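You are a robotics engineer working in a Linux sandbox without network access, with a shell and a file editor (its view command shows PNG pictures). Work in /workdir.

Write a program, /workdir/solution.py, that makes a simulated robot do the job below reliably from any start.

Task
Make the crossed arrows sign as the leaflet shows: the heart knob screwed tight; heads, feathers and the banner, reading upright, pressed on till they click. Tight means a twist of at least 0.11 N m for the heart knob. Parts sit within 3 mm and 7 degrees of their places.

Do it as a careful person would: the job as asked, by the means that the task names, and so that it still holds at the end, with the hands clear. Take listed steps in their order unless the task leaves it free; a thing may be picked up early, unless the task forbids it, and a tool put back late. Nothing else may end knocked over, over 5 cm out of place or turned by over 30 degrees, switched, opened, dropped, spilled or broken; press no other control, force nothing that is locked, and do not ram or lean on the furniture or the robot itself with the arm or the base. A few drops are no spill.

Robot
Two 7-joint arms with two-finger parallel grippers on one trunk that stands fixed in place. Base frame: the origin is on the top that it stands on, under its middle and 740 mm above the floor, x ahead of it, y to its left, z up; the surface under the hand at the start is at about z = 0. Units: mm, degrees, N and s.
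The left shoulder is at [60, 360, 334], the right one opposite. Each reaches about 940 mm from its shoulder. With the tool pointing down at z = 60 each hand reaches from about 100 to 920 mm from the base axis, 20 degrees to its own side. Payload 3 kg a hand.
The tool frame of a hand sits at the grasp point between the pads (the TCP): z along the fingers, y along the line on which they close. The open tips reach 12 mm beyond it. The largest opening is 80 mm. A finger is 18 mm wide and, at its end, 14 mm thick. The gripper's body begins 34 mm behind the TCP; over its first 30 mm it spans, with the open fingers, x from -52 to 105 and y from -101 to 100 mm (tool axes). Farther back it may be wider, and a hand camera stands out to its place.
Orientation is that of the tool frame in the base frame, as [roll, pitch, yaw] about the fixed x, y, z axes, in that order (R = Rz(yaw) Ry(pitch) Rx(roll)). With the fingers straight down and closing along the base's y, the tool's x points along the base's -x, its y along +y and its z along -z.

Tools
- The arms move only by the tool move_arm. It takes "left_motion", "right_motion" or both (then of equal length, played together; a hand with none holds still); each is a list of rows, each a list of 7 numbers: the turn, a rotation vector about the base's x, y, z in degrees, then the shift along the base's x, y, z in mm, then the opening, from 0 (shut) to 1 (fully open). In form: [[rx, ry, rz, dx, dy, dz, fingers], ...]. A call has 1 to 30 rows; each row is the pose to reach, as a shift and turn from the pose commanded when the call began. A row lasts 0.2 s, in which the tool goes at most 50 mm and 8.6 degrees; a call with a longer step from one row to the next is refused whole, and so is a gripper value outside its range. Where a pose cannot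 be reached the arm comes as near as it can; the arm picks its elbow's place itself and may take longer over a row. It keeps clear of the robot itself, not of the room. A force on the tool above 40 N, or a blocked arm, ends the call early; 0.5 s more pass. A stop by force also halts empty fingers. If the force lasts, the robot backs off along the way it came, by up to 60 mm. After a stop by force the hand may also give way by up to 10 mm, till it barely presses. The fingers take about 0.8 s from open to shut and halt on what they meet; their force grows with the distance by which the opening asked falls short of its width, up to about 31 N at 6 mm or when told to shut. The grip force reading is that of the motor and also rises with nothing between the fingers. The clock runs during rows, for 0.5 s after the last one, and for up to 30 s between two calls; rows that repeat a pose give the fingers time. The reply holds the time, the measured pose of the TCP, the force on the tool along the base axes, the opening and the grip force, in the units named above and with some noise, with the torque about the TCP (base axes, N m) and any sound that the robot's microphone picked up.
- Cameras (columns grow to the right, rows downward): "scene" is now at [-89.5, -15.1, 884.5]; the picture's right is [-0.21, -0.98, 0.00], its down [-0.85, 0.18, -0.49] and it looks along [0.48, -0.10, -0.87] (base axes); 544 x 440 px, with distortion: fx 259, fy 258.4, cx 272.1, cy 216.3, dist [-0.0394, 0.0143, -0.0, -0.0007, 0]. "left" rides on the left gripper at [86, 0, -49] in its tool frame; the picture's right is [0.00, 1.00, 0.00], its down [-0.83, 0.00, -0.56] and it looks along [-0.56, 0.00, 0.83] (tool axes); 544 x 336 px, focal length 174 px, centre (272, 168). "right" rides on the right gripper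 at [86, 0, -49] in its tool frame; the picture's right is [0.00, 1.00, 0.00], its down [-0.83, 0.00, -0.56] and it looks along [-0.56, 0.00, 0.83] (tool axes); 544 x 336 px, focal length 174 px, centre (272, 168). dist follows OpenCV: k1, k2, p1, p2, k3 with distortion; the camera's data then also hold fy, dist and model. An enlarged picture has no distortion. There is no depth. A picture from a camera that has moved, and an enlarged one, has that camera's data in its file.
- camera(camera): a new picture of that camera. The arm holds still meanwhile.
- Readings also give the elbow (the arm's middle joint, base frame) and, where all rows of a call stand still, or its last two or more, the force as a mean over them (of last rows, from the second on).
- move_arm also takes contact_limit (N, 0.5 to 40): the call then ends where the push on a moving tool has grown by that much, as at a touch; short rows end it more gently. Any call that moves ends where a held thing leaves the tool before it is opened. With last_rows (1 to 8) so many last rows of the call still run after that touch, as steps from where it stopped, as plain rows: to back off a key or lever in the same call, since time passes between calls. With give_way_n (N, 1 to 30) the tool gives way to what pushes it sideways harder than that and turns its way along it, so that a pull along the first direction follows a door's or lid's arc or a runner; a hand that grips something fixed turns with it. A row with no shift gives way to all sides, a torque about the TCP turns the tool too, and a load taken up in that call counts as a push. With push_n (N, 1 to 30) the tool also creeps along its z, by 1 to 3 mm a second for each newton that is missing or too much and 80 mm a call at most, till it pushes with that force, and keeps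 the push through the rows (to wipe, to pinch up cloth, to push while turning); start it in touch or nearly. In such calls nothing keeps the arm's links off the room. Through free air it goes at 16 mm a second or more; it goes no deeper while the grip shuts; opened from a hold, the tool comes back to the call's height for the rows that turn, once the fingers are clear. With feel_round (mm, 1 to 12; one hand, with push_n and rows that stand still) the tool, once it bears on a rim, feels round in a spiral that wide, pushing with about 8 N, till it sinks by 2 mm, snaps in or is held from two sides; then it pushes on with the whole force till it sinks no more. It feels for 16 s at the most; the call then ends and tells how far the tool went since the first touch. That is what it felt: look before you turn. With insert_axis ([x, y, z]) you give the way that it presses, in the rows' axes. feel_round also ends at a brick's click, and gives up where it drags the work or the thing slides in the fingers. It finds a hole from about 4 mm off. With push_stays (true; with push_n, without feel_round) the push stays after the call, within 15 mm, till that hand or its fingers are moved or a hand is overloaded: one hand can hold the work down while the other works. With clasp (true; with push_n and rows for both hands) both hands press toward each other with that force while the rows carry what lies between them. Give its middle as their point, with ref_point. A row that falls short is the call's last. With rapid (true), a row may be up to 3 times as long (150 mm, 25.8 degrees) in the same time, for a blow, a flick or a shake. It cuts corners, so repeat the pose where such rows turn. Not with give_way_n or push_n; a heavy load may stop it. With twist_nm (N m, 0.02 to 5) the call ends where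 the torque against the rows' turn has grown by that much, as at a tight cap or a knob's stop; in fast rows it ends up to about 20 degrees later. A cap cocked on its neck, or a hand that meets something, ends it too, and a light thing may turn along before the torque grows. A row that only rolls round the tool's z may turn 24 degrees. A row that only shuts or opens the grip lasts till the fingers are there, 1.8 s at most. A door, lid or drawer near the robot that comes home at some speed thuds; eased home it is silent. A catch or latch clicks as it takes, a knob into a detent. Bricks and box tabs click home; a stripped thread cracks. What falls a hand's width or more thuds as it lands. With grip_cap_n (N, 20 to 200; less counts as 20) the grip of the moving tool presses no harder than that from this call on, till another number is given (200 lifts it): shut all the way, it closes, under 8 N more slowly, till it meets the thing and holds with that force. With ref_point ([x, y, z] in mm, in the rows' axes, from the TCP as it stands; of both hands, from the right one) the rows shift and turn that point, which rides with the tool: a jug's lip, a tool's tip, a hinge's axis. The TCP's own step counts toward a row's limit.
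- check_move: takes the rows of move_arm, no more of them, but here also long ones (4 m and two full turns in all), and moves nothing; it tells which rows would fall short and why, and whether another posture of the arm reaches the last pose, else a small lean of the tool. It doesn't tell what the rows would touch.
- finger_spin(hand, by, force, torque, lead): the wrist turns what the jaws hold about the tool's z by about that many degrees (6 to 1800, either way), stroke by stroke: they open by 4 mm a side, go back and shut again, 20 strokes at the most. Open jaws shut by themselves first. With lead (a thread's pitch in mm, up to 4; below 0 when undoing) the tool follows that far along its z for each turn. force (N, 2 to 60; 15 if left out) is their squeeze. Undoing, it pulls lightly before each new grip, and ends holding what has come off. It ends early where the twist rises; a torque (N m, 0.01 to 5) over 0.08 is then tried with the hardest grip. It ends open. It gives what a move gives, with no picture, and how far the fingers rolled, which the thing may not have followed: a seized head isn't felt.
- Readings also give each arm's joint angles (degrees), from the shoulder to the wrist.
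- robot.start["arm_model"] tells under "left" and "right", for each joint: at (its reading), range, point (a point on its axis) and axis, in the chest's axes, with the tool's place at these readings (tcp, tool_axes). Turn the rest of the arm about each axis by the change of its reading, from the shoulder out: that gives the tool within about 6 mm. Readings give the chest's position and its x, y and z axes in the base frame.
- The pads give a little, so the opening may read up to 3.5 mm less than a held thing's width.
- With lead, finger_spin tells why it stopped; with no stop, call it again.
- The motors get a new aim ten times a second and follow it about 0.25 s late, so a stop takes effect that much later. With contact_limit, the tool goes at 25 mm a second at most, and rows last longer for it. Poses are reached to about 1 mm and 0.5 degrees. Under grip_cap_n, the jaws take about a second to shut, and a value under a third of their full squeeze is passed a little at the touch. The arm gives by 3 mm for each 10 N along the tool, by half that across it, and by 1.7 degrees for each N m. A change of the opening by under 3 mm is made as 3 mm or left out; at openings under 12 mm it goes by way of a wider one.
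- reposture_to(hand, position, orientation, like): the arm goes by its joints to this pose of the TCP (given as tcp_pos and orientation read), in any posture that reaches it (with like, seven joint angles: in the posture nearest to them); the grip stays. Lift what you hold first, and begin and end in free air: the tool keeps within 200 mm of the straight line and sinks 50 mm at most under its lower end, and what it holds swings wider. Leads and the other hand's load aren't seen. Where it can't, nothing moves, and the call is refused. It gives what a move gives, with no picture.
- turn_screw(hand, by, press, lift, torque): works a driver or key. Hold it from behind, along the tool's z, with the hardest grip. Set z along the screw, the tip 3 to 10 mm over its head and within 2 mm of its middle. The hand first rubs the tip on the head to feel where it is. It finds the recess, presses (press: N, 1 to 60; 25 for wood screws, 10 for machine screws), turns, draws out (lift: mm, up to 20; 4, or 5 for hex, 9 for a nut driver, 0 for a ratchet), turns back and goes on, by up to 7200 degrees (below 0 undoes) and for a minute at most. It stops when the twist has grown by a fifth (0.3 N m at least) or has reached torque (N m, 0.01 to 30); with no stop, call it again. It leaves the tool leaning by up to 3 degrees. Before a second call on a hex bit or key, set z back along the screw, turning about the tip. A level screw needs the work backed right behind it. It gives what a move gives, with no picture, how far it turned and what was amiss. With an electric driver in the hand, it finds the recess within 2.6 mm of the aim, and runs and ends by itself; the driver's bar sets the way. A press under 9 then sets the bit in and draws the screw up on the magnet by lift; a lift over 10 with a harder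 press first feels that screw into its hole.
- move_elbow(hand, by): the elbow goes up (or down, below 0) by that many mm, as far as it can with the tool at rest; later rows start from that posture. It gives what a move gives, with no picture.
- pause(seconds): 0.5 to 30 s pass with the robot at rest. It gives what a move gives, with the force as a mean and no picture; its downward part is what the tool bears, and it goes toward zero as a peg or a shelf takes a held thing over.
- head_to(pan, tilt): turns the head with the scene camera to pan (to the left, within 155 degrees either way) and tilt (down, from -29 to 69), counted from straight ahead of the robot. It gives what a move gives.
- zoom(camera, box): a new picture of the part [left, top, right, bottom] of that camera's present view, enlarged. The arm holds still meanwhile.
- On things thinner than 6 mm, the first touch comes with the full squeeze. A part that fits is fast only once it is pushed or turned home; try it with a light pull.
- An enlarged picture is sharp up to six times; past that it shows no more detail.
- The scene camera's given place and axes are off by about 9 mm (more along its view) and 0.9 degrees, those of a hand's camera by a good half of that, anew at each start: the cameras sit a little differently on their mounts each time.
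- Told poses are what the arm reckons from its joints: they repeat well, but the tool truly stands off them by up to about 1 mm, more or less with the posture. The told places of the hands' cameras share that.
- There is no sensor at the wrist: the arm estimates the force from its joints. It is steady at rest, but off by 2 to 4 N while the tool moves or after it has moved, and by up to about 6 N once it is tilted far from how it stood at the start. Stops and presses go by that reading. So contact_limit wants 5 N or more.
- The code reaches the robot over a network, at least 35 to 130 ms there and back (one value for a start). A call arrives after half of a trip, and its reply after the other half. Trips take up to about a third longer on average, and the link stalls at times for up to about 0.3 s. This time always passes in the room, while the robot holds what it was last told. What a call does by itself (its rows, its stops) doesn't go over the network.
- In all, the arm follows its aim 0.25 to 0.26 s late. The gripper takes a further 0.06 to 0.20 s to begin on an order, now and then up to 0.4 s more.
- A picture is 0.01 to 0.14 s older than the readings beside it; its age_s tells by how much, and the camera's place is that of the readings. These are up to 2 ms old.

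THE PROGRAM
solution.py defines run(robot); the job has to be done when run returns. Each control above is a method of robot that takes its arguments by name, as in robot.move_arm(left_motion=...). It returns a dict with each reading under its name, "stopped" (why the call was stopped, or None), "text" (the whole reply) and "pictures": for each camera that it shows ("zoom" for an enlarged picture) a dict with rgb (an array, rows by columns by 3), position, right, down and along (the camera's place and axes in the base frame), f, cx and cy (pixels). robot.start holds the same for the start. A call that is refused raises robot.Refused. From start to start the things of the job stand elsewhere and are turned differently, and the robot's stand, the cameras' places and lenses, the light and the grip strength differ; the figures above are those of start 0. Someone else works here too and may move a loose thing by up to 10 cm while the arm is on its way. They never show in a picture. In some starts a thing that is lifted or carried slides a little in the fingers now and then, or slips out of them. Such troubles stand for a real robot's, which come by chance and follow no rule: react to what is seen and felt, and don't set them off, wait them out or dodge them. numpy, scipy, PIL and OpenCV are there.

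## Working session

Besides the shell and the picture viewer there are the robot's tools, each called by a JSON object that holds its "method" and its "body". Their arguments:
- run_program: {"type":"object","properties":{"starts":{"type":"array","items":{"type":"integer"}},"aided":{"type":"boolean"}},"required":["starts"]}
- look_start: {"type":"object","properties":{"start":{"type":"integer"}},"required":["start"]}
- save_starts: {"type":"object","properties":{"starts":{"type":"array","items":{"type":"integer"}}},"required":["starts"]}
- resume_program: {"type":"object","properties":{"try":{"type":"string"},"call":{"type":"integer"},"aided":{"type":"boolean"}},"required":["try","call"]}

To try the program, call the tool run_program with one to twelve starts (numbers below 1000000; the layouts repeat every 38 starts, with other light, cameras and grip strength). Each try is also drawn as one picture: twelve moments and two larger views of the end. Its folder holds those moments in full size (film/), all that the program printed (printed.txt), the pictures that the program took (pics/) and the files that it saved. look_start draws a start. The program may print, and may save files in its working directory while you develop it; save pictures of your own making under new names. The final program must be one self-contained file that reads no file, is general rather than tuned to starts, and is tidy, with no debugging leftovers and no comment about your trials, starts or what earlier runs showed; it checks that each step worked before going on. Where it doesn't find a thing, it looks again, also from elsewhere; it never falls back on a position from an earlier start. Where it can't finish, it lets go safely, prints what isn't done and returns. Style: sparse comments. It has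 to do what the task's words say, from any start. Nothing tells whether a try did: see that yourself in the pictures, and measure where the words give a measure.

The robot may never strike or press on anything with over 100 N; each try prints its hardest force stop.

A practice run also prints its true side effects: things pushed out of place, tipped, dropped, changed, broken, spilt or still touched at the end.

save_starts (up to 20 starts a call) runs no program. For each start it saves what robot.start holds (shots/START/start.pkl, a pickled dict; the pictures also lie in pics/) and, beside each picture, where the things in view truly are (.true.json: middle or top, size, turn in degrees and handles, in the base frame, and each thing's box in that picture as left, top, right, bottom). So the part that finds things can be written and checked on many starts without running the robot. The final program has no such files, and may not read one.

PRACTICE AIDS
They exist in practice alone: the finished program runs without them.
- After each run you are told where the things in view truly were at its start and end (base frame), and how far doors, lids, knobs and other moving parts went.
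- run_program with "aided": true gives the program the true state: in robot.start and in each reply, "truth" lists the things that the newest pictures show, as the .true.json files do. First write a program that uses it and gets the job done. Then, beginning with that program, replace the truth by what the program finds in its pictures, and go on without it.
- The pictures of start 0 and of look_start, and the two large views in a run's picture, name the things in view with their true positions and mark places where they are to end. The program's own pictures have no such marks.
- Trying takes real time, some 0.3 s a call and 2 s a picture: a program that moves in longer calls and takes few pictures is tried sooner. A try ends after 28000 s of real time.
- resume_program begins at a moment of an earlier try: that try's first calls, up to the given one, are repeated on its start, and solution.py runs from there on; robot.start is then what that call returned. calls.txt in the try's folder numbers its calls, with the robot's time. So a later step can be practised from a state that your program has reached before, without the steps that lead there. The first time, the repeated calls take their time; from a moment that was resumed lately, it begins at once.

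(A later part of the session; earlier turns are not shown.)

```bash
cd /workdir; cat dev/src/a_geom.py dev/src/b_shapes.py dev/src/c_fit.py
```

```text
"""Assembles the crossed arrows sign. Units: mm, degrees, N. Poses are 4x4 matrices in the base frame."""
import itertools
from collections import Counter, namedtuple

import cv2
import numpy as np
from numpy.linalg import inv, norm
from scipy import ndimage, optimize
from scipy.spatial.transform import Rotation


class Trouble(Exception):
    """A step did not work out."""


class Blocked(Trouble):
    """A joint move was not made, as its way is not clear."""


# A grip that mounts a fallen part rights it instead, by taking the hand through the poses of way.
Grip = namedtuple('Grip', 'pose width tilt mounts way', defaults=[()])


# ---------------------------------------------------------------- poses

def frame(x=0.0, y=0.0, z=0.0, yaw=0.0, pitch=0.0, roll=0.0):
    T = np.eye(4)
    T[:3, :3] = Rotation.from_euler('xyz', [roll, pitch, yaw], degrees=True).as_matrix()
    T[:3, 3] = x, y, z
    return T


def tool(x=0.0, y=0.0, z=0.0, yaw=0.0, tilt=0.0):
    """Fingers down, the camera looking toward yaw; a positive tilt turns the camera downward."""
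    return frame(x, y, z, yaw, tilt) @ np.diag([-1.0, 1.0, -1.0, 1.0])


def twist(d):
    T = np.eye(4)
    T[:3, :3] = Rotation.from_rotvec(d[3:], degrees=True).as_matrix()
    T[:3, 3] = d[:3]
    return T


def untwist(T):
    return np.r_[T[:3, 3], Rotation.from_matrix(T[:3, :3]).as_rotvec(degrees=True)]


def apply(T, points):
    return np.asarray(points, float) @ T[:3, :3].T + T[:3, 3]


def raised(T, dz):
    return frame(z=dz) @ T


def at_height(T, z):
    return raised(T, z - T[2, 3])


def about(T, axis, angle):
    return frame(*axis[:2], yaw=angle) @ frame(*-axis[:2]) @ T


def heading(T):
    return np.degrees(np.arctan2(T[1, 0], T[0, 0]))


def flat(T, z=0.0):
    return frame(*T[:2, 3], z, heading(T))


def levelled(T):
    return flat(T, T[2, 3])


def lean(T):
    return np.degrees(np.arccos(np.clip(T[2, 2], -1, 1)))


def wrap(angle):
    return (angle + 180) % 360 - 180


def apart(A, B):
    d = untwist(inv(A) @ B)
    return norm(d[:3]), norm(d[3:])


def first(option):
    return option[0]


def second(option):
    return option[1]


def unit(v):
    return v / np.maximum(norm(v, axis=-1, keepdims=True), 1e-9)


def arc(x, y, r, a0=0, a1=360, n=16):
    a = np.radians(np.linspace(a0, a1, n, endpoint=a1 - a0 < 360))
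    return np.c_[x + r * np.cos(a), y + r * np.sin(a)]


def box(x0, x1, y0, y1):
    return np.array([(x0, y0), (x1, y0), (x1, y1), (x0, y1)], float)


def lattice(low, high, cell, z=0.0):
    x, y = np.meshgrid(*[np.arange(a, b + cell / 2, cell) for a, b in zip(low, high)], indexing='ij')
    return np.dstack([x, y, np.full(x.shape, z)])


def mirrored(half):
    return np.array(list(half) + [(x, -y) for x, y in half[::-1] if y], float)


# ---------------------------------------------------------------- shapes

class Shape:
    """Upright slabs with holes, tapered pegs and painted lines. proof is the least fit that counts as a find."""
    CELL = 0.4

    def __init__(self, slabs, holes=(), pegs=(), lines=(), step=1.5, proof=0.55):
        self.slabs, self.pegs, self.step, self.proof = slabs, pegs, step, proof
        self.bound(np.vstack([poly for poly, _, _ in slabs]))
        size = np.ceil((self.high - self.low) / self.CELL).astype(int)
        self.top = np.full(size[::-1], -1.0, np.float32)
        self.bottom = np.full(size[::-1], 99.0, np.float32)
        for poly, z0, z1 in slabs:
            mask = np.zeros(size[::-1], np.uint8)
            cv2.fillPoly(mask, [np.int32(((poly - self.low) / self.CELL - 0.5) * 16)], 1, shift=4)
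            self.top[mask > 0] = np.maximum(self.top[mask > 0], z1)
            self.bottom[mask > 0] = np.minimum(self.bottom[mask > 0], z0)
        y, x = (np.indices(self.top.shape) + 0.5) * self.CELL + self.low[::-1, None, None]
        for px, py, _, z1, r, tip, taper in pegs:
            d = np.hypot(x - px, y - py)
            self.top = np.where(d < r + 0.2, z1 - taper * np.clip((d - tip) / (r - tip), 0, 1), self.top)
        self.top, self.bottom = ndimage.minimum_filter(self.top, 3), ndimage.maximum_filter(self.bottom, 3)
        self.height = float(self.top.max())
        segments = []
        for poly, z0, z1 in slabs:
            for a, b, c in zip(np.roll(poly, 1, 0), poly, np.roll(poly, -1, 0)):
                segments += [((*b, z), (*c, z)) for z in (z0, z1)]
                if unit(b - a) @ unit(c - b) < 0.6:
                    segments.append(((*b, z0), (*b, z1)))
        rings = list(holes)
        for px, py, z0, z1, r, tip, _ in pegs:
            rings += [(px, py, z0, r), (px, py, z1, tip)]
        self.points, self.tangents = self.sample([*segments, *lines])
        self.slab_edges = len(self.sample(segments)[0])
        for px, py, z, r in rings:
            ring = np.c_[arc(0, 0, 1, n=int(6 + 5 * r)), np.zeros(int(6 + 5 * r))]
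            self.points = np.vstack([self.points, ring * r + (px, py, z)])
            self.tangents = np.vstack([self.tangents, np.cross([0, 0, 1], ring)])
        self.corners = np.vstack([np.c_[poly, np.full(len(poly), z)] for poly, *zs in slabs for z in zs])

    def bound(self, outline):
        self.low, self.high, self.radius = outline.min(0) - 2, outline.max(0) + 2, norm(outline, axis=1).max()

    def sample(self, segments, step=None):
        points, tangents = [], []
        for a, b in np.array(segments, float):
            n = max(1, round(norm(b - a) / (step or self.step)))
            points.append(a + np.outer((np.arange(n) + 0.5) / n, b - a))
            tangents.append(np.tile(unit(b - a), (n, 1)))
        return np.vstack(points), np.vstack(tangents)

    def edges(self, eye):
        """Edge samples as seen from eye (own frame), with the flanks of the pegs."""
        flanks = []
        for px, py, z0, z1, r, _, taper in self.pegs:
            toward = np.r_[eye[:2] - (px, py), 0]
            if norm(toward) > 0.4 * abs(eye[2] - z1):
                for side in np.outer([1, -1], np.cross([0, 0, 1], unit(toward))):
                    flanks.append((side * r + (px, py, z0), side * r + (px, py, z1 - taper)))
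        if not flanks:
            return self.points, self.tangents
        points, tangents = self.sample(flanks, 0.8)
        return np.vstack([self.points, points]), np.vstack([self.tangents, tangents])

    def cells(self, points):
        cell = np.floor((points[..., :2] - self.low) / self.CELL).astype(int)
        return cell[..., 1].clip(0, self.top.shape[0] - 1), cell[..., 0].clip(0, self.top.shape[1] - 1)

    def height_at(self, points):
        return self.top[self.cells(points)]

    def surface(self, cell):
        points = lattice(self.low, self.high, cell).reshape(-1, 3)
        points[:, 2] = self.height_at(points)
        return points[points[:, 2] > 0]

    def contains(self, points):
        cells = self.cells(points)
        return (points[..., 2] < self.top[cells] - 0.25) & (points[..., 2] > self.bottom[cells] + 0.25)


class Tipped(Shape):
    """The knob tipped over toward one of its sides, which then faces along x."""
    pegs, proof = (), 0.85

    def __init__(self, shape, bearing, angle):
        rest = frame(pitch=angle) @ frame(0, 0, -19, -bearing)
        self.shape, self.angle, self.rest = shape, angle, raised(rest, -apply(rest, shape.corners)[:, 2].min())
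        self.corners, self.points = apply(self.rest, shape.corners), apply(self.rest, shape.points)
        self.tangents, self.slab_edges = shape.tangents @ self.rest[:3, :3].T, shape.slab_edges
        self.bound(self.corners[:, :2])
        columns = lattice(self.low, self.high, self.CELL)[:, :, None] + np.outer(np.arange(47), (0, 0, 1))
        self.top = np.where(self.contains(columns), columns[..., 2], -1).max(2).T
        self.height = self.top.max() + 1

    def contains(self, points):
        return self.shape.contains(apply(inv(self.rest), points))


def feather_outline():
    notches = [(x - 10.5 * k, y) for k in range(5) for x, y in ((19.3, 22), (20.9, 18.3), (17.5, 18.3), (13.5, 22))]
    return mirrored([(38, 8), (24, 22), *notches, (-38, 22), (-24, 0)])


def heart_outline(x=11.57, y=7.43, r=13.43, tip=-24.08):
    start = np.degrees(np.arctan2(tip - y, -x) + np.arccos(r / np.hypot(x, y - tip)))
    lobe = arc(x, y, r, start, np.degrees(np.arccos(-x / r)), 24)
    return np.vstack([[(0, tip)], lobe, lobe[-2::-1] * (-1, 1)])


def shaft_shape(lap_low, lap_high, side=0):
    """A shaft upright, or fallen over with its pegs toward this side."""
    blocks = [(-100, -8.45, 0, 14), (8.45, 100, 0, 14), (-8.45, 8.45, lap_low, lap_high)]
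    pegs, half, top = (-92, -62, 78, 91), 7 if side else 7.9, 15.8 if side else 14
    stripes = [((x, -half, top), (x, half, top)) for x in (-43.9, -40.25, -36.9, -33.25)]
    if side:
        slabs = [(box(x0, x1, side * (z0 - 7), side * (z1 - 7)), 0, top) for x0, x1, z0, z1 in blocks]
        slabs += [(box(x - 2.3, x + 2.3, side * 7, side * 15.5), 6.6, 9.2) for x in pegs]
        return Shape(slabs, lines=stripes)
    slabs = [(box(x0, x1, -half, half), z0, z1) for x0, x1, z0, z1 in blocks]
    return Shape(slabs, [(0, 0, lap_high, 3.55)], [(x, 0, 14, 23.2, 2.5, 1, 2.5) for x in pegs], stripes)


def sign_shape():
    guides = apply(frame(yaw=45), [(x, y, 0) for x in (-36, 36) for y in (-11.6, 11.6)])
    pegs = [(x, y, 18, 27, 3, 1.2, 2.5) for x, y, _ in guides]
    pegs += [(x, -92, 18, 27, 2.5, 1, 2.5) for x in (-30, 30)] + [(0, 0, 18, 41, 3, 2.25, 1)]
    planks = [((-w, y + d, 18), (w, y + d, 18))
              for y, w in ((-70.5, 92), (-23.5, 112), (23.5, 112), (70.5, 92)) for d in (-0.66, 0.66)]
    return Shape([(arc(0, 0, 120, n=180), 0, 15.6), (arc(0, 0, 118.7, n=180), 15.6, 18)], (), pegs, planks, 4)


SIGN = sign_shape()
SHAFTS = shaft_shape(0, 7), shaft_shape(7, 14)
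FALLEN = {shape: {side: shaft_shape(*lap, side) for side in (1, -1)} for shape, lap in zip(SHAFTS, ((0, 7), (7, 14)))}
HEAD = Shape([(mirrored([(29, 0), (-15, 22), (-29, 22), (-25, 0)]), 0, 10)], [(x, 0, 10, 3.1) for x in (-17.5, -4.5)])
FEATHER = Shape([(feather_outline(), 0, 10)], [(x, 0, 10, 3.1) for x in (-7, 23)])
BANNER = Shape([(mirrored([(36.3, 0), (40, 14), (-40, 14), (-36.3, 0)]), 0, 10)], [(x, 0, 10, 3.1) for x in (-30, 30)])
KNOB = Shape([(heart_outline(), 12, 26), (arc(0, 0, 12, n=40), 0, 12)], proof=0.8)
TIPPED = [Tipped(KNOB, *way) for way in ((-44, 90), (224, 90), (90, 90), (-44, 69), (224, 69), (90, 54), (-44, 180))]


# ---------------------------------------------------------------- pictures

class View:
    """An undistorted picture with its camera; hand holds the tool's pose and opening, for hiding fingers."""

    def __init__(self, picture, table=None, mount=np.eye(4), hand=None):
        self.rgb, self.f, self.hand = np.asarray(picture['rgb'], np.float32), picture['f'], hand
        self.centre = np.array([picture['cx'], picture['cy']]) - 0.5
        self.size = np.array(self.rgb.shape[1::-1])
        if 'dist' in picture:
            K = np.array([[self.f, 0, self.centre[0]], [0, picture['fy'], self.centre[1]], [0, 0, 1]])
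            plain = K.copy()
            plain[1, 1] = self.f
            self.rgb = cv2.undistort(self.rgb, K, np.asarray(picture['dist'], float), None, plain)
        self.told = np.eye(4)
        self.told[:3, :3] = Rotation.from_matrix(np.c_[picture['right'], picture['down'], picture['along']]).as_matrix()
        self.told[:3, 3] = picture['position']
        self.table, self.materials = table_tone(self) if table is None else table, None
        self.place(mount)

    def place(self, mount):
        self.pose = self.told @ mount
        self.eye = self.pose[:3, 3]

    def depth(self, points):
        return (points - self.eye) @ self.pose[:3, 2]

    def project(self, points):
        local = (points - self.eye) @ self.pose[:3, :3]
        return self.centre + self.f * local[..., :2] / np.maximum(local[..., 2:], 1)

    def shows(self, pixels, margin=1):
        return ((pixels >= margin) & (pixels <= self.size - 1 - margin)).all(-1)

    def behind_fingers(self, points):
        if self.hand is None:
            return np.zeros(points.shape[:-1], bool)
        to_tool, half = inv(self.hand[0]), self.hand[1] / 2
        eye = apply(to_tool, self.eye)
        ray = apply(to_tool, points) - eye
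        hidden = ray[..., 2] < 0.2 * -ray[..., 0]
        for x in (11, 0, -11):
            t = (x - eye[0]) / np.minimum(ray[..., 0], -1e-6)
            y, z = np.abs(eye[1] + t * ray[..., 1]), eye[2] + t * ray[..., 2]
            back = np.maximum(0, -z)
            hidden |= (t < 1) & (z < 13.5) & (y > half - 1.5 + 0.5 * np.maximum(0, back - 14)) & (y < half + 18 + back)
        return hidden

    def hidden(self, points, things):
        hidden = self.behind_fingers(points)
        for shape, T in things:
            start, eye = apply(inv(T), points), apply(inv(T), self.eye)
            ray = unit(eye - start)
            ray[np.abs(ray) < 1e-6] = 1e-6
            spans = (np.array([[*shape.low, 0], [*shape.high, shape.height]])[:, None] - start) / ray
            near, far = np.maximum(spans.min(0).max(1), 0.6), spans.max(0).min(1)
            steps = near[:, None] + (far - near)[:, None] * np.linspace(0, 1, 28) ** 1.5
            hidden |= (far > near) & shape.contains(start[:, None] + steps[..., None] * ray[:, None]).any(1)
        return hidden


def edge_peaks(view, pixels, normals, span, keep=5):
    """The strongest colour steps along each normal: offsets in pixels, and strengths from 0 to 1."""
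    stride = max(0.5, span / 24)
    offsets = np.arange(-np.ceil(span / stride) - 2, np.ceil(span / stride) + 3) * stride
    image = cv2.GaussianBlur(view.rgb, (0, 0), max(0.7, stride))
    profile = 0
    for side in (-2, 0, 2):
        at = (pixels + side * stride * normals[:, ::-1] * (1, -1))[:, None] + offsets[:, None] * normals[:, None]
        profile = profile + cv2.remap(image, at.astype(np.float32), None, cv2.INTER_CUBIC, borderMode=cv2.BORDER_REPLICATE) / 3
    step = norm(profile[:, 2:] - profile[:, :-2], axis=2) / (profile[:, 1:-1].mean(2) + 40)
    a, b, c = step[:, :-2], step[:, 1:-1], step[:, 2:]
    where = offsets[2:-2] + stride * 0.5 * ((a - c) / np.minimum(a - 2 * b + c, -1e-9)).clip(-1, 1)
    floor = 2.5 * np.percentile(step, 15)
    strength = np.where((b >= a) & (b > c), np.maximum(b - floor, 0), 0)
    best = np.argsort(-strength, 1)[:, :keep]
    strength = np.take_along_axis(strength, best, 1)
    return np.take_along_axis(where, best, 1), strength / (strength + 0.05)


def measure_edges(shape, T, views, others, reach):
    """Per visible edge sample: how it shifts with the pose, the steps near it and a pixel's size (all in mm).

    Also whether it is sure to show, which a crease between two faces of one colour is not.
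    """
    found = []
    for view in views:
        local, tangents = shape.edges(apply(inv(T), view.eye))
        points = apply(T, local)
        pixels = view.project(points)
        along = view.project(apply(T, local + 0.1 * tangents)) - pixels
        pixel = np.maximum(view.depth(points), 1) / view.f
        use = view.shows(pixels, 3) & (norm(along, axis=1) * pixel > 0.025)
        use[use] = ~view.hidden(points[use], [(shape, T), *others])
        if use.sum() < 5:
            continue
        ray = points[use] - view.eye
        aside = unit(np.cross(ray, tangents[use] @ T[:3, :3].T)) * np.maximum(0.7, pixel[use, None])
        behind = [view.hidden(view.eye + 1.5 * (ray + side * aside), [(shape, T)]) for side in (1, -1)]
        sure = (np.flatnonzero(use) >= shape.slab_edges) | ~(behind[0] & behind[1])
        local, pixels, pixel = local[use], pixels[use], pixel[use]
        normals = unit(along[use])[:, ::-1] * (1, -1)
        slopes = [((view.project(apply(T @ twist(d), local)) - pixels) * normals).sum(1) * pixel * 100 for d in np.eye(6) / 100]
        where, strength = edge_peaks(view, pixels, normals, max(3, reach / np.median(pixel)))
        found.append((np.transpose(slopes), where * pixel[:, None], strength, pixel, sure))
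    if not found:
        return None
    return [np.concatenate(column) for column in zip(*found)]


def fit(shape, T, views, spread, others=(), reach=5.0):
    """Moves the shape onto the pictures' edges. spread: the doubt per axis of the first guess (0 fixes it).

    Returns the pose and the share of visible edges that the pictures bear out, in the worse of two directions.
    """
    spread = np.array(spread, float)
    free, guess, score = spread > 0, T, 0.0
    for turn, span in enumerate(s for s in (reach, 3.0, 1.5, 0.8) if s <= reach):
        edges = measure_edges(shape, T, views, others, 1.5 * span)
        if edges is None:
            return guess, 0.0
        slopes, where, strength, pixel, sure = edges
        bearing, slopes, so_far = slopes[:, :2] ** 2 * sure[:, None], slopes[:, free], untwist(inv(guess) @ T)[free]
        d, widths = np.zeros(free.sum()), np.geomspace(span / 2, span / 5, 6)
        if turn == 0 and reach >= 3:
            grid = np.linspace(-span, span, 11)
            trials = np.zeros((11 ** 3, 6))
            trials[:, [0, 1, 5]] = np.array(list(itertools.product(grid, repeat=3))) * (1, 1, 57 / shape.radius)
            trials, thin = trials[:, free], slice(None, None, max(1, len(where) // 250))
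            miss = ((trials @ slopes[thin].T)[..., None] - where[thin]) / (span / 5 + pixel[thin, None] / 2)
            d = trials[(strength[thin] * np.exp(-miss ** 2 / 2)).max(2).sum(1).argmax()]
            widths = np.geomspace(span / 4, span / 6, 6)
        for width in widths:
            miss = (where - (slopes @ d)[:, None]) / np.maximum(width, 0.6 * pixel)[:, None]
            odds = strength * np.exp(-miss ** 2 / 2)
            aim = (odds * where).sum(1) / (odds.sum(1) + 1e-9)
            weight = odds.sum(1) / (odds.sum(1) + 0.15) / (0.3 ** 2 + pixel ** 2)
            prior = spread[free] ** -2.0
            d = np.linalg.solve(slopes.T * weight @ slopes + np.diag(prior), slopes.T * weight @ aim - prior * so_far)
        move = np.zeros(6)
        move[free] = d
        T = T @ twist(move)
        near = np.abs(where - (slopes @ d)[:, None]) < np.maximum(0.55, 1.1 * pixel)[:, None]
        score = (((strength > 0.15) & near).any(1) @ bearing / np.maximum(bearing.sum(0), 12)).min()
    return T, score
```

```bash
cd /workdir; cat dev/src/d_find.py dev/src/e_arm.py
```

```text
# ---------------------------------------------------------------- finding things

TABLE, WHITE, BLACK, BROWN, RED, PINK = range(6)


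def tones(rgb):
    """Per pixel: redness, blueness and brightness, all as logarithms."""
    logs = np.log(cv2.GaussianBlur(rgb, (0, 0), 0.8).clip(0, 255) + 8)
    return np.dstack([logs[..., 0] - logs[..., 1], logs[..., 2] - logs[..., 1], logs.mean(2)])


def table_tone(view):
    """The greenest of the common colours in a whole picture."""
    lit = tones(view.rgb)[::2, ::2].reshape(-1, 3)
    lit = lit[lit[:, 2] > 3.9]
    counts, reds, blues = np.histogram2d(lit[:, 0], lit[:, 1], np.arange(-0.6, 0.6, 0.01))
    counts = ndimage.gaussian_filter(counts, 2)
    peaks = np.argwhere((counts == ndimage.maximum_filter(counts, 7)) & (counts >= 0.08 * counts.max()))
    i, j = peaks[peaks.sum(1).argmin()]
    return np.median(lit[norm(lit[:, :2] - (reds[i], blues[j]), axis=1) < 0.04], 0)


def materials(view):
    """Per pixel, how far it looks like each material, from 0 to 1. Colours count against the table's."""
    red, blue, bright = np.moveaxis(tones(view.rgb) - view.table, -1, 0)

    def over(value, limit, soft):
        return np.clip((value - limit) / soft / 2 + 0.5, 0, 1)

    return np.dstack([over(-np.hypot(red, blue), -0.06, 0.02) * over(bright, -1.1, 0.2),
                      over(red + blue, 0.085, 0.03) * over(-red, -0.2, 0.04) * over(blue, 0.01, 0.02) * over(bright, -0.25, 0.15),
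                      over(-red, -0.42, 0.08) * over(-bright, 0.7, 0.15) * over(red + blue, 0.07, 0.05),
                      over(red, 0.38, 0.08) * over(-red, -1.05, 0.1) * over(-blue, -0.02, 0.06),
                      over(red, 0.9, 0.12) * over(blue, 0.05, 0.08),
                      over(red, 0.3, 0.06) * over(-red, -0.95, 0.1) * over(blue, 0.1, 0.05)]).astype(np.float32)


def sample(views, points, steep=0.35):
    """The materials at these points, from the last view that shows each; and which of them are shown."""
    found, seen = np.zeros((*points.shape[:-1], 6), np.float32), np.zeros(points.shape[:-1], bool)
    for view in views:
        if view.materials is None:
            view.materials = materials(view)
        pixels = view.project(points)
        shown = view.shows(pixels) & (unit(view.eye - points)[..., 2] > steep) & (view.depth(points) > 20)
        shown[shown] = ~view.behind_fingers(points[shown])
        columns, rows = np.round(pixels[shown]).astype(int).T
        found[shown] = view.materials[rows, columns]
        seen |= shown
    return found, seen


def mean_under(image, weights):
    return cv2.filter2D(image, -1, np.float32(weights), borderType=cv2.BORDER_CONSTANT)


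def sightings(shape, colour, views, low, high, z=0.0, count=4):
    """The likeliest poses of a shape by its patch of colour, with how well each matches."""
    cell = 5.0 if shape is SIGN else 2.5
    thick = max(z1 for _, _, z1 in shape.slabs)
    points = lattice(low, high, cell, z + (thick - 5 if shape is KNOB else thick / 2))
    found, seen = sample(views, points)
    patch, ground = found[..., colour], found[..., TABLE] + (z > 0) * found[..., PINK]
    gap = 3 + 0.3 * min(thick, 14)
    half = cell * np.ceil((shape.radius + gap + 8) / cell)
    around = lattice((-half, -half), (half, half), cell)
    turns = [0] if shape is SIGN else np.arange(0, 180, 3) if shape in SHAFTS else np.arange(0, 360, 10)
    scores = []
    for yaw in turns:
        inside = shape.height_at(apply(frame(yaw=-yaw), around)) > 0
        away = ndimage.distance_transform_edt(~inside) * cell
        ring = (away > gap) & (away < gap + 7)
        own = mean_under(patch, inside / inside.sum() - 1.5 * ring / ring.sum())
        own /= mean_under(np.float32(seen), inside / inside.sum()).clip(0.5 if shape is SIGN else 0.75)
        scores.append(own * (2 * mean_under(ground, ring / ring.sum())).clip(0, 1))
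    best, turn = np.max(scores, 0), np.argmax(scores, 0)
    peaks = np.argwhere((best == ndimage.maximum_filter(best, int(50 / cell))) & (best > 0.3))
    peaks = sorted(map(tuple, peaks), key=lambda peak: -best[peak])[:count]
    return [(frame(*points[peak][:2], z, turns[turn[peak]]), best[peak]) for peak in peaks]


def sign_turn(T, views, mounted, yaws=(0, 360)):
    """Turns a centred sign pose so that its pegs and what is mounted on it lie where they are seen."""
    turns = np.array([T @ frame(yaw=yaw) for yaw in np.arange(*yaws, 1.5)])

    def materials_at(points):
        return sample(views, np.einsum('nij,kj->nki', turns[:, :3, :3], points) + T[:3, 3])

    pegs = [(x + dx, y + dy, 22.5) for x, y, *_ in SIGN.pegs[:-1] for dx, dy in arc(0, 0, 1.5, n=5)]
    found, seen = materials_at(np.array(pegs))
    evidence = 6 * np.where(seen, 1 - found[..., PINK], 0.4).mean(1)
    for shape, colour, seat in mounted:
        found, seen = materials_at(apply(seat, shape.surface(4)))
        evidence += 3 * np.where(seen, found[..., colour], 0.4).mean(1)
    return turns[ndimage.uniform_filter1d(evidence, 3, mode='wrap').argmax()]


def shaft_ends(T, views, colour):
    """Slides and turns a shaft's pose along its line so that its red stripes and its ends lie where they are seen."""
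    points = lattice((-180, -4), (180, 4), 1, 14)
    found, seen = sample(views, apply(T, points))
    red = np.where(seen, found[..., RED] + found[..., PINK], 0.15).mean(1)
    body = np.where(seen, found[..., colour], 0.5).mean(1)

    def evidence(shift, way):
        x = way * (points[:, 0, 0] - shift)
        return 2 * red[np.abs(x + 38.6) < 6].mean() + body[np.abs(np.abs(x) - 92) < 7].mean() - body[np.abs(np.abs(x) - 110) < 7].mean()

    shift, way = max(itertools.product(range(-60, 61), (1, -1)), key=lambda option: evidence(*option))
    return T @ frame(shift, yaw=90 - 90 * way)


def lettering(T, view):
    """Above 0 where the banner reads upright in this pose, below where upside down, and about 0 with no words."""
    pixels = view.project(apply(T, lattice((-23, -7), (23, 7), 0.5, 10))).astype(np.float32)
    ink = cv2.remap(view.rgb.mean(2), pixels, None, cv2.INTER_LINEAR)
    x, y = np.moveaxis(lattice((-23, -7), (23, 7), 0.5)[..., :2], -1, 0)
    dark = (np.abs(x + 7.3) < 1.1) & (np.abs(y) < 3) | (np.abs(y - 3.8) < 0.9) & (np.abs(x + 8) < 11)
    return (ink[::-1, ::-1][dark].mean() - ink[dark].mean()) / (ink.mean() + 5)
# ---------------------------------------------------------------- arms

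LINKS = [(0, 333, 0), (0, 0, -90), (0, 316, 90), (82.5, 0, 90), (-82.5, 384, -90), (0, 0, 90), (88, 0, 90)]
SENSE = {'right': np.array([1, 1, 1, -1, 1, -1, 1]), 'left': np.array([-1, 1, -1, -1, -1, -1, -1])}
ZERO = {'right': np.array([0, 0, 0, 0, 0, 180, 45]), 'left': np.array([0, 0, 0, 0, 0, 180, -45])}
# Spheres that cover an arm: link (7 is the tool, 8 its fingers, 9 its load), centre, radius.
BALLS = np.array([
    (0, -1, -30, 0, 56), (0, -2, -76, -14, 53), (0, -9, -9, -109, 54), (0, -1, -2, -171, 57),
    (1, -4, 0, 31, 58), (1, 2, -8, 80, 48), (1, 0, -110, 0, 56), (1, 0, -170, 0, 56),
    (2, 0, 0, -60, 52), (2, 0, 0, -100, 58), (2, 80, 60, 0, 52), (2, 86, 21, 3, 57),
    (3, 0, 0, 20, 52), (3, 0, 0, 65, 55), (3, -80, 95, 0, 54), (3, -80, 62, -5, 50),
    (4, -2, -3, -219, 54), (4, -1, 44, -180, 41), (4, 0, 77, -128, 29), (4, -2, 78, -76, 38), (4, -3, 77, -3, 47), (4, -2, 45, -1, 49),
    (5, 2, 1, 3, 48), (5, 86, 38, 0, 41), (5, 87, -14, -1, 44), (6, 3, -1, 75, 47), (6, 35, 33, 83, 20),
    (7, 0, -79, -50, 27), (7, 2, -76, -101, 26), (7, 2, 80, -53, 26), (7, 2, 81, -97, 24),
    *[(7, 0, y, z, 22) for y in (-42, 0, 42) for z in (-56, -95)],
    (7, 91, 0, -72, 24), (7, 55, 0, -85, 18), (7, -33, -2, -58, 25),
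    *[(8, 0, y, z, 12) for y in (-36, 36) for z in (1, -22)], *[(9, 0, 0, 0, 0)] * 3], float)
BALL_LINK = BALLS[:, 0].astype(int)
MAST = np.array([(0, 0, 15, 52), (35, 0, 40, 36), (35, 0, 90, 36), *[(5 - 0.13 * z, 0, z, 38) for z in range(100, 950, 50)]])


def gaps(a, b):
    """The least gap between two sets of spheres, for each posture."""
    return (norm(a[..., :, None, :3] - b[..., None, :, :3], axis=-1) - a[..., :, None, 3] - b[..., None, :, 3]).min((-1, -2))


class Room:
    """The bare table, the walls, and the foot of the leaflets that lean toward the one ahead. Unseen, they count as near."""
    CELL, LEFT = 4.0, 620
    GRID = lattice((-40, -1000), (800, 640), CELL)

    def __init__(self):
        self.table = np.zeros(self.GRID.shape[:2], bool)
        self.wall, self.foot = 670.0, np.full(self.GRID.shape[1], 450.0)

    def cells(self, x, y):
        return tuple(np.round((value - origin) / self.CELL).astype(int).clip(0, size - 1)
                     for value, origin, size in zip((x, y), self.GRID[0, 0], self.table.shape))

    def bare(self, points):
        return self.table[self.cells(points[..., 0], points[..., 1])]

    def note(self, points, bare):
        self.table[self.cells(points[..., 0], points[..., 1])] = bare

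    def survey(self, views, doubt=30):
        self.table = sample(views, self.GRID)[0][..., TABLE] > 0.5
        far = (ndimage.binary_opening(self.table, np.ones((4, 4))) * self.GRID[..., 0]).max(0)
        if (far > 400).any():
            wall = np.percentile(far[far > 400], 85)
            far = ndimage.median_filter(np.where(far > 400, far, wall), 13)
            self.wall, self.foot = wall - doubt - 10, ndimage.minimum_filter(far, int(2 * doubt / self.CELL)) - doubt

    def update(self, view):
        """Takes in a calibrated picture: the foot gives way as far as bare table is seen, also beyond a narrow part."""
        found, seen = sample([view], self.GRID, 0.5)
        self.table[seen] = found[seen, TABLE] > 0.5
        beyond, bare = self.GRID[..., 0] > self.foot, seen & self.table
        bare |= ndimage.binary_closing(ndimage.binary_opening(bare, np.ones((2, 6))), np.ones((10, 1)))
        self.foot += self.CELL * (np.cumprod(~beyond | bare, 0) * beyond).sum(0)
        self.foot = ndimage.grey_closing(self.foot, 25)
        self.wall = max(self.wall, ndimage.minimum_filter(self.foot, 25).max() - 35)

    def vacate(self, points):
        """Notes that no leaflet stands at these points."""
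        np.maximum.at(self.foot, self.cells(*points.T[:2])[1], points[:, 0])

    def clearance(self, balls):
        x, y, z, r = np.moveaxis(balls, -1, 0)
        gap = np.minimum(self.wall - x, self.LEFT - y)
        for side in (0, -10, 10, -20, 20, -35, 35, -55, 55):
            ramp = np.maximum(0.89 * (self.foot[self.cells(x, y + side)[1]] - x) + 0.45 * z, z - 275)
            gap = np.minimum(gap, np.hypot(np.maximum(ramp, 0), side) if side else ramp)
        return (gap - r).min(-1)


class Chain:
    """Kinematics and clearances of one arm."""

    def __init__(self, side, start, room):
        model, chest = start['arm_model'][side], np.array(start['chest position'], float)
        self.side, self.room = side, room
        self.shoulder = np.array(model['point'][0]) + chest
        self.low, self.high = np.array(model['range'], float).T
        self.flange = np.eye(4)
        tcp = np.eye(4)
        tcp[:3, :3], tcp[:3, 3] = np.transpose(model['tool_axes']), np.array(model['tcp']) + chest
        self.flange = inv(self.frames(model['at'])[0, 6]) @ tcp
        foot = [(25, -5, 35, 60), (0, 1, 0, 71), (6, 7, 59, 67), (5, 6, 122, 69), (-78, 0, 46, 69), (-50, 56, 0, 43), (-52, -50, -2, 38)]
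        self.foot = np.array(foot) + (*self.shoulder[:2], 0, 0)
        self.spheres, self.laden = BALLS[:, 1:].copy(), False

    def load(self, shape=None, in_hand=None):
        self.spheres[-3:], self.laden = 0, bool(shape) and shape.radius > 60
        if shape:
            reach = np.array([shape.low[0] + 16, 0, shape.high[0] - 16])
            self.spheres[-3:] = np.c_[apply(in_hand, np.c_[reach, [0] * 3, [7] * 3]), [shape.high[1] + 4] * 3]

    def frames(self, joints):
        q = np.radians(np.atleast_2d(joints) * SENSE[self.side] + ZERO[self.side])
        T, out = frame(*self.shoulder[:2], self.shoulder[2] - LINKS[0][1]), []
        for angle, (a, d, alpha) in zip(q.T, LINKS):
            turn = np.tile(frame(z=d), (len(q), 1, 1))
            turn[:, 0, 0] = turn[:, 1, 1] = np.cos(angle)
            turn[:, 1, 0], turn[:, 0, 1] = np.sin(angle), -np.sin(angle)
            T = T @ frame(a, roll=alpha) @ turn
            out.append(T)
        return np.stack(out + [T @ self.flange], 1)

    def solve(self, T, step=9.0):
        """All postures for a tool pose, about step degrees apart."""
        x7, y7, z7, p7 = (T @ inv(self.flange))[:3].T
        outward = p7 - self.shoulder
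        q7 = np.radians(wrap(np.degrees(np.arctan2(-outward @ y7, outward @ x7)) + np.arange(0, 360, step / 12)))
        x6 = np.outer(np.cos(q7), x7) - np.outer(np.sin(q7), y7)
        z6 = np.outer(np.sin(q7), x7) + np.outer(np.cos(q7), y7)
        reach = p7 - 88 * x6 - self.shoulder
        L, v = norm(reach, axis=1), unit(reach)
        a, b, da, db = np.hypot(316, 82.5), np.hypot(384, 82.5), np.arctan2(82.5, 316), np.arctan2(82.5, 384)
        found = []
        with np.errstate(invalid='ignore', divide='ignore'):
            q4 = np.arccos((a * a + b * b - L * L) / (2 * a * b)) - np.pi - da - db
            g = np.arccos((b * b + L * L - a * a) / (2 * b * L)) + db
            vx, vz = (v * x6).sum(1), v @ z7
            for wrist in (1, -1):
                t = np.arctan2(vx, vz) + wrist * np.arccos(np.cos(g) / np.hypot(vx, vz))
                z5 = np.cos(t)[:, None] * z7 + np.sin(t)[:, None] * x6
                x4 = unit(z5 * np.cos(g)[:, None] - v)
                q5 = np.arctan2((z6 * x4).sum(1), (z6 * np.cross(x4, z5)).sum(1))
                x3 = x4 * np.cos(q4)[:, None] - z5 * np.sin(q4)[:, None]
                z3 = x4 * np.sin(q4)[:, None] + z5 * np.cos(q4)[:, None]
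                for shoulder in (1, -1):
                    q1 = np.arctan2(shoulder * z3[:, 1], shoulder * z3[:, 0])
                    q2 = shoulder * np.arccos(z3[:, 2].clip(-1, 1))
                    z2 = np.c_[-np.sin(q1), np.cos(q1), 0 * q1]
                    q3 = np.arctan2((x3 * z2).sum(1), (x3 * np.cross(z2, z3)).sum(1))
                    found.append(np.c_[q1, q2, q3, q4, q5, (np.pi - t + 0.5) % (2 * np.pi) - 0.5, q7])
        q = (np.degrees(np.vstack(found)) - ZERO[self.side]) * SENSE[self.side]
        q = q[((q > self.low + 1) & (q < self.high - 1)).all(1)]
        along = np.cumsum(np.abs(np.diff(q, axis=0, prepend=q[:1])).max(1).clip(0, step))
        return q[np.unique(along // step, return_index=True)[1]]

    def balls(self, joints):
        F = self.frames(joints)[:, np.minimum(BALL_LINK, 7)]
        centres = np.einsum('nkij,kj->nki', F[..., :3, :3], self.spheres[:, :3]) + F[..., :3, 3]
        return np.concatenate([centres, np.broadcast_to(self.spheres[:, 3:], centres.shape[:2] + (1,))], -1)

    def clearances(self, joints, other):
        """Per posture: the gaps to the robot itself and to the room, and the height of the arm above its fingers."""
        balls = self.balls(joints)
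        outer, body = balls[:, BALL_LINK >= 2], balls[:, (BALL_LINK >= 2) & (BALL_LINK < 9)]
        outer[:, -3:, 2] = outer[:, -3:, 2].clip(70)
        own = np.min([gaps(body, np.vstack([self.foot, other])) - 27, gaps(body, other[-6:]) - 41, gaps(body, MAST) + 10,
                      gaps(balls[:, 17:-3], balls[:, :8]) - 27, gaps(balls[:, BALL_LINK >= 7], balls[:, 14:22]),
                      gaps(balls[:, -3:], np.vstack([self.foot, MAST])) + 4, 0.6 * (gaps(balls[:, 16:22], other[4:8]) - 135)], 0)
        height = (balls[..., 2] - balls[..., 3] + 50 * (BALL_LINK >= 8))[:, BALL_LINK >= 2].min(1)
        return own, self.room.clearance(outer), height

    def dexterity(self, joints):
        """The Jacobian's least singular value. Where it is small, the force reading is wild."""
        F = self.frames(joints)
        axes, levers = F[:, :7, :3, 2], F[:, 7:, :3, 3] - F[:, :7, :3, 3]
        return np.linalg.svd(np.dstack([np.cross(axes, levers) / 300, axes]), compute_uv=False)[:, -1]

    def strain(self, joints, other):
        """How awkward each posture is; infinite where it collides."""
        own, room, height = self.clearances(joints, other)
        room = np.minimum(room, height + 4)
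        slack = np.minimum(joints - self.low, self.high - joints)
        cost = (np.maximum(0, 1 - slack / 20) ** 2).sum(1) * 3 + ((joints[:, [2, 4]] / 90) ** 2).sum(1) * 0.5
        cost += np.maximum(0, 1 - own / 25) ** 2 * 4 + 0.8 * np.maximum(0, 6 - own) + np.maximum(0, 1 - room / 30) ** 2 * 4
        cost += np.maximum(0, 1 - joints[:, 3] / 50) ** 2 * 10 + np.clip((0.13 - self.dexterity(joints)) / 0.05, 0, 1.3) ** 2 * 5
        elbow_out = np.sin(np.radians(joints[:, 2])) * np.sign(joints[:, 1])
        cost += 4 * np.clip((elbow_out - 0.8) / 0.12, 0, 1) * np.clip((joints[:, 3] - 158) / 4, 0, 1)
        return np.where((own > -2) & (room > 8), cost, np.inf)
```

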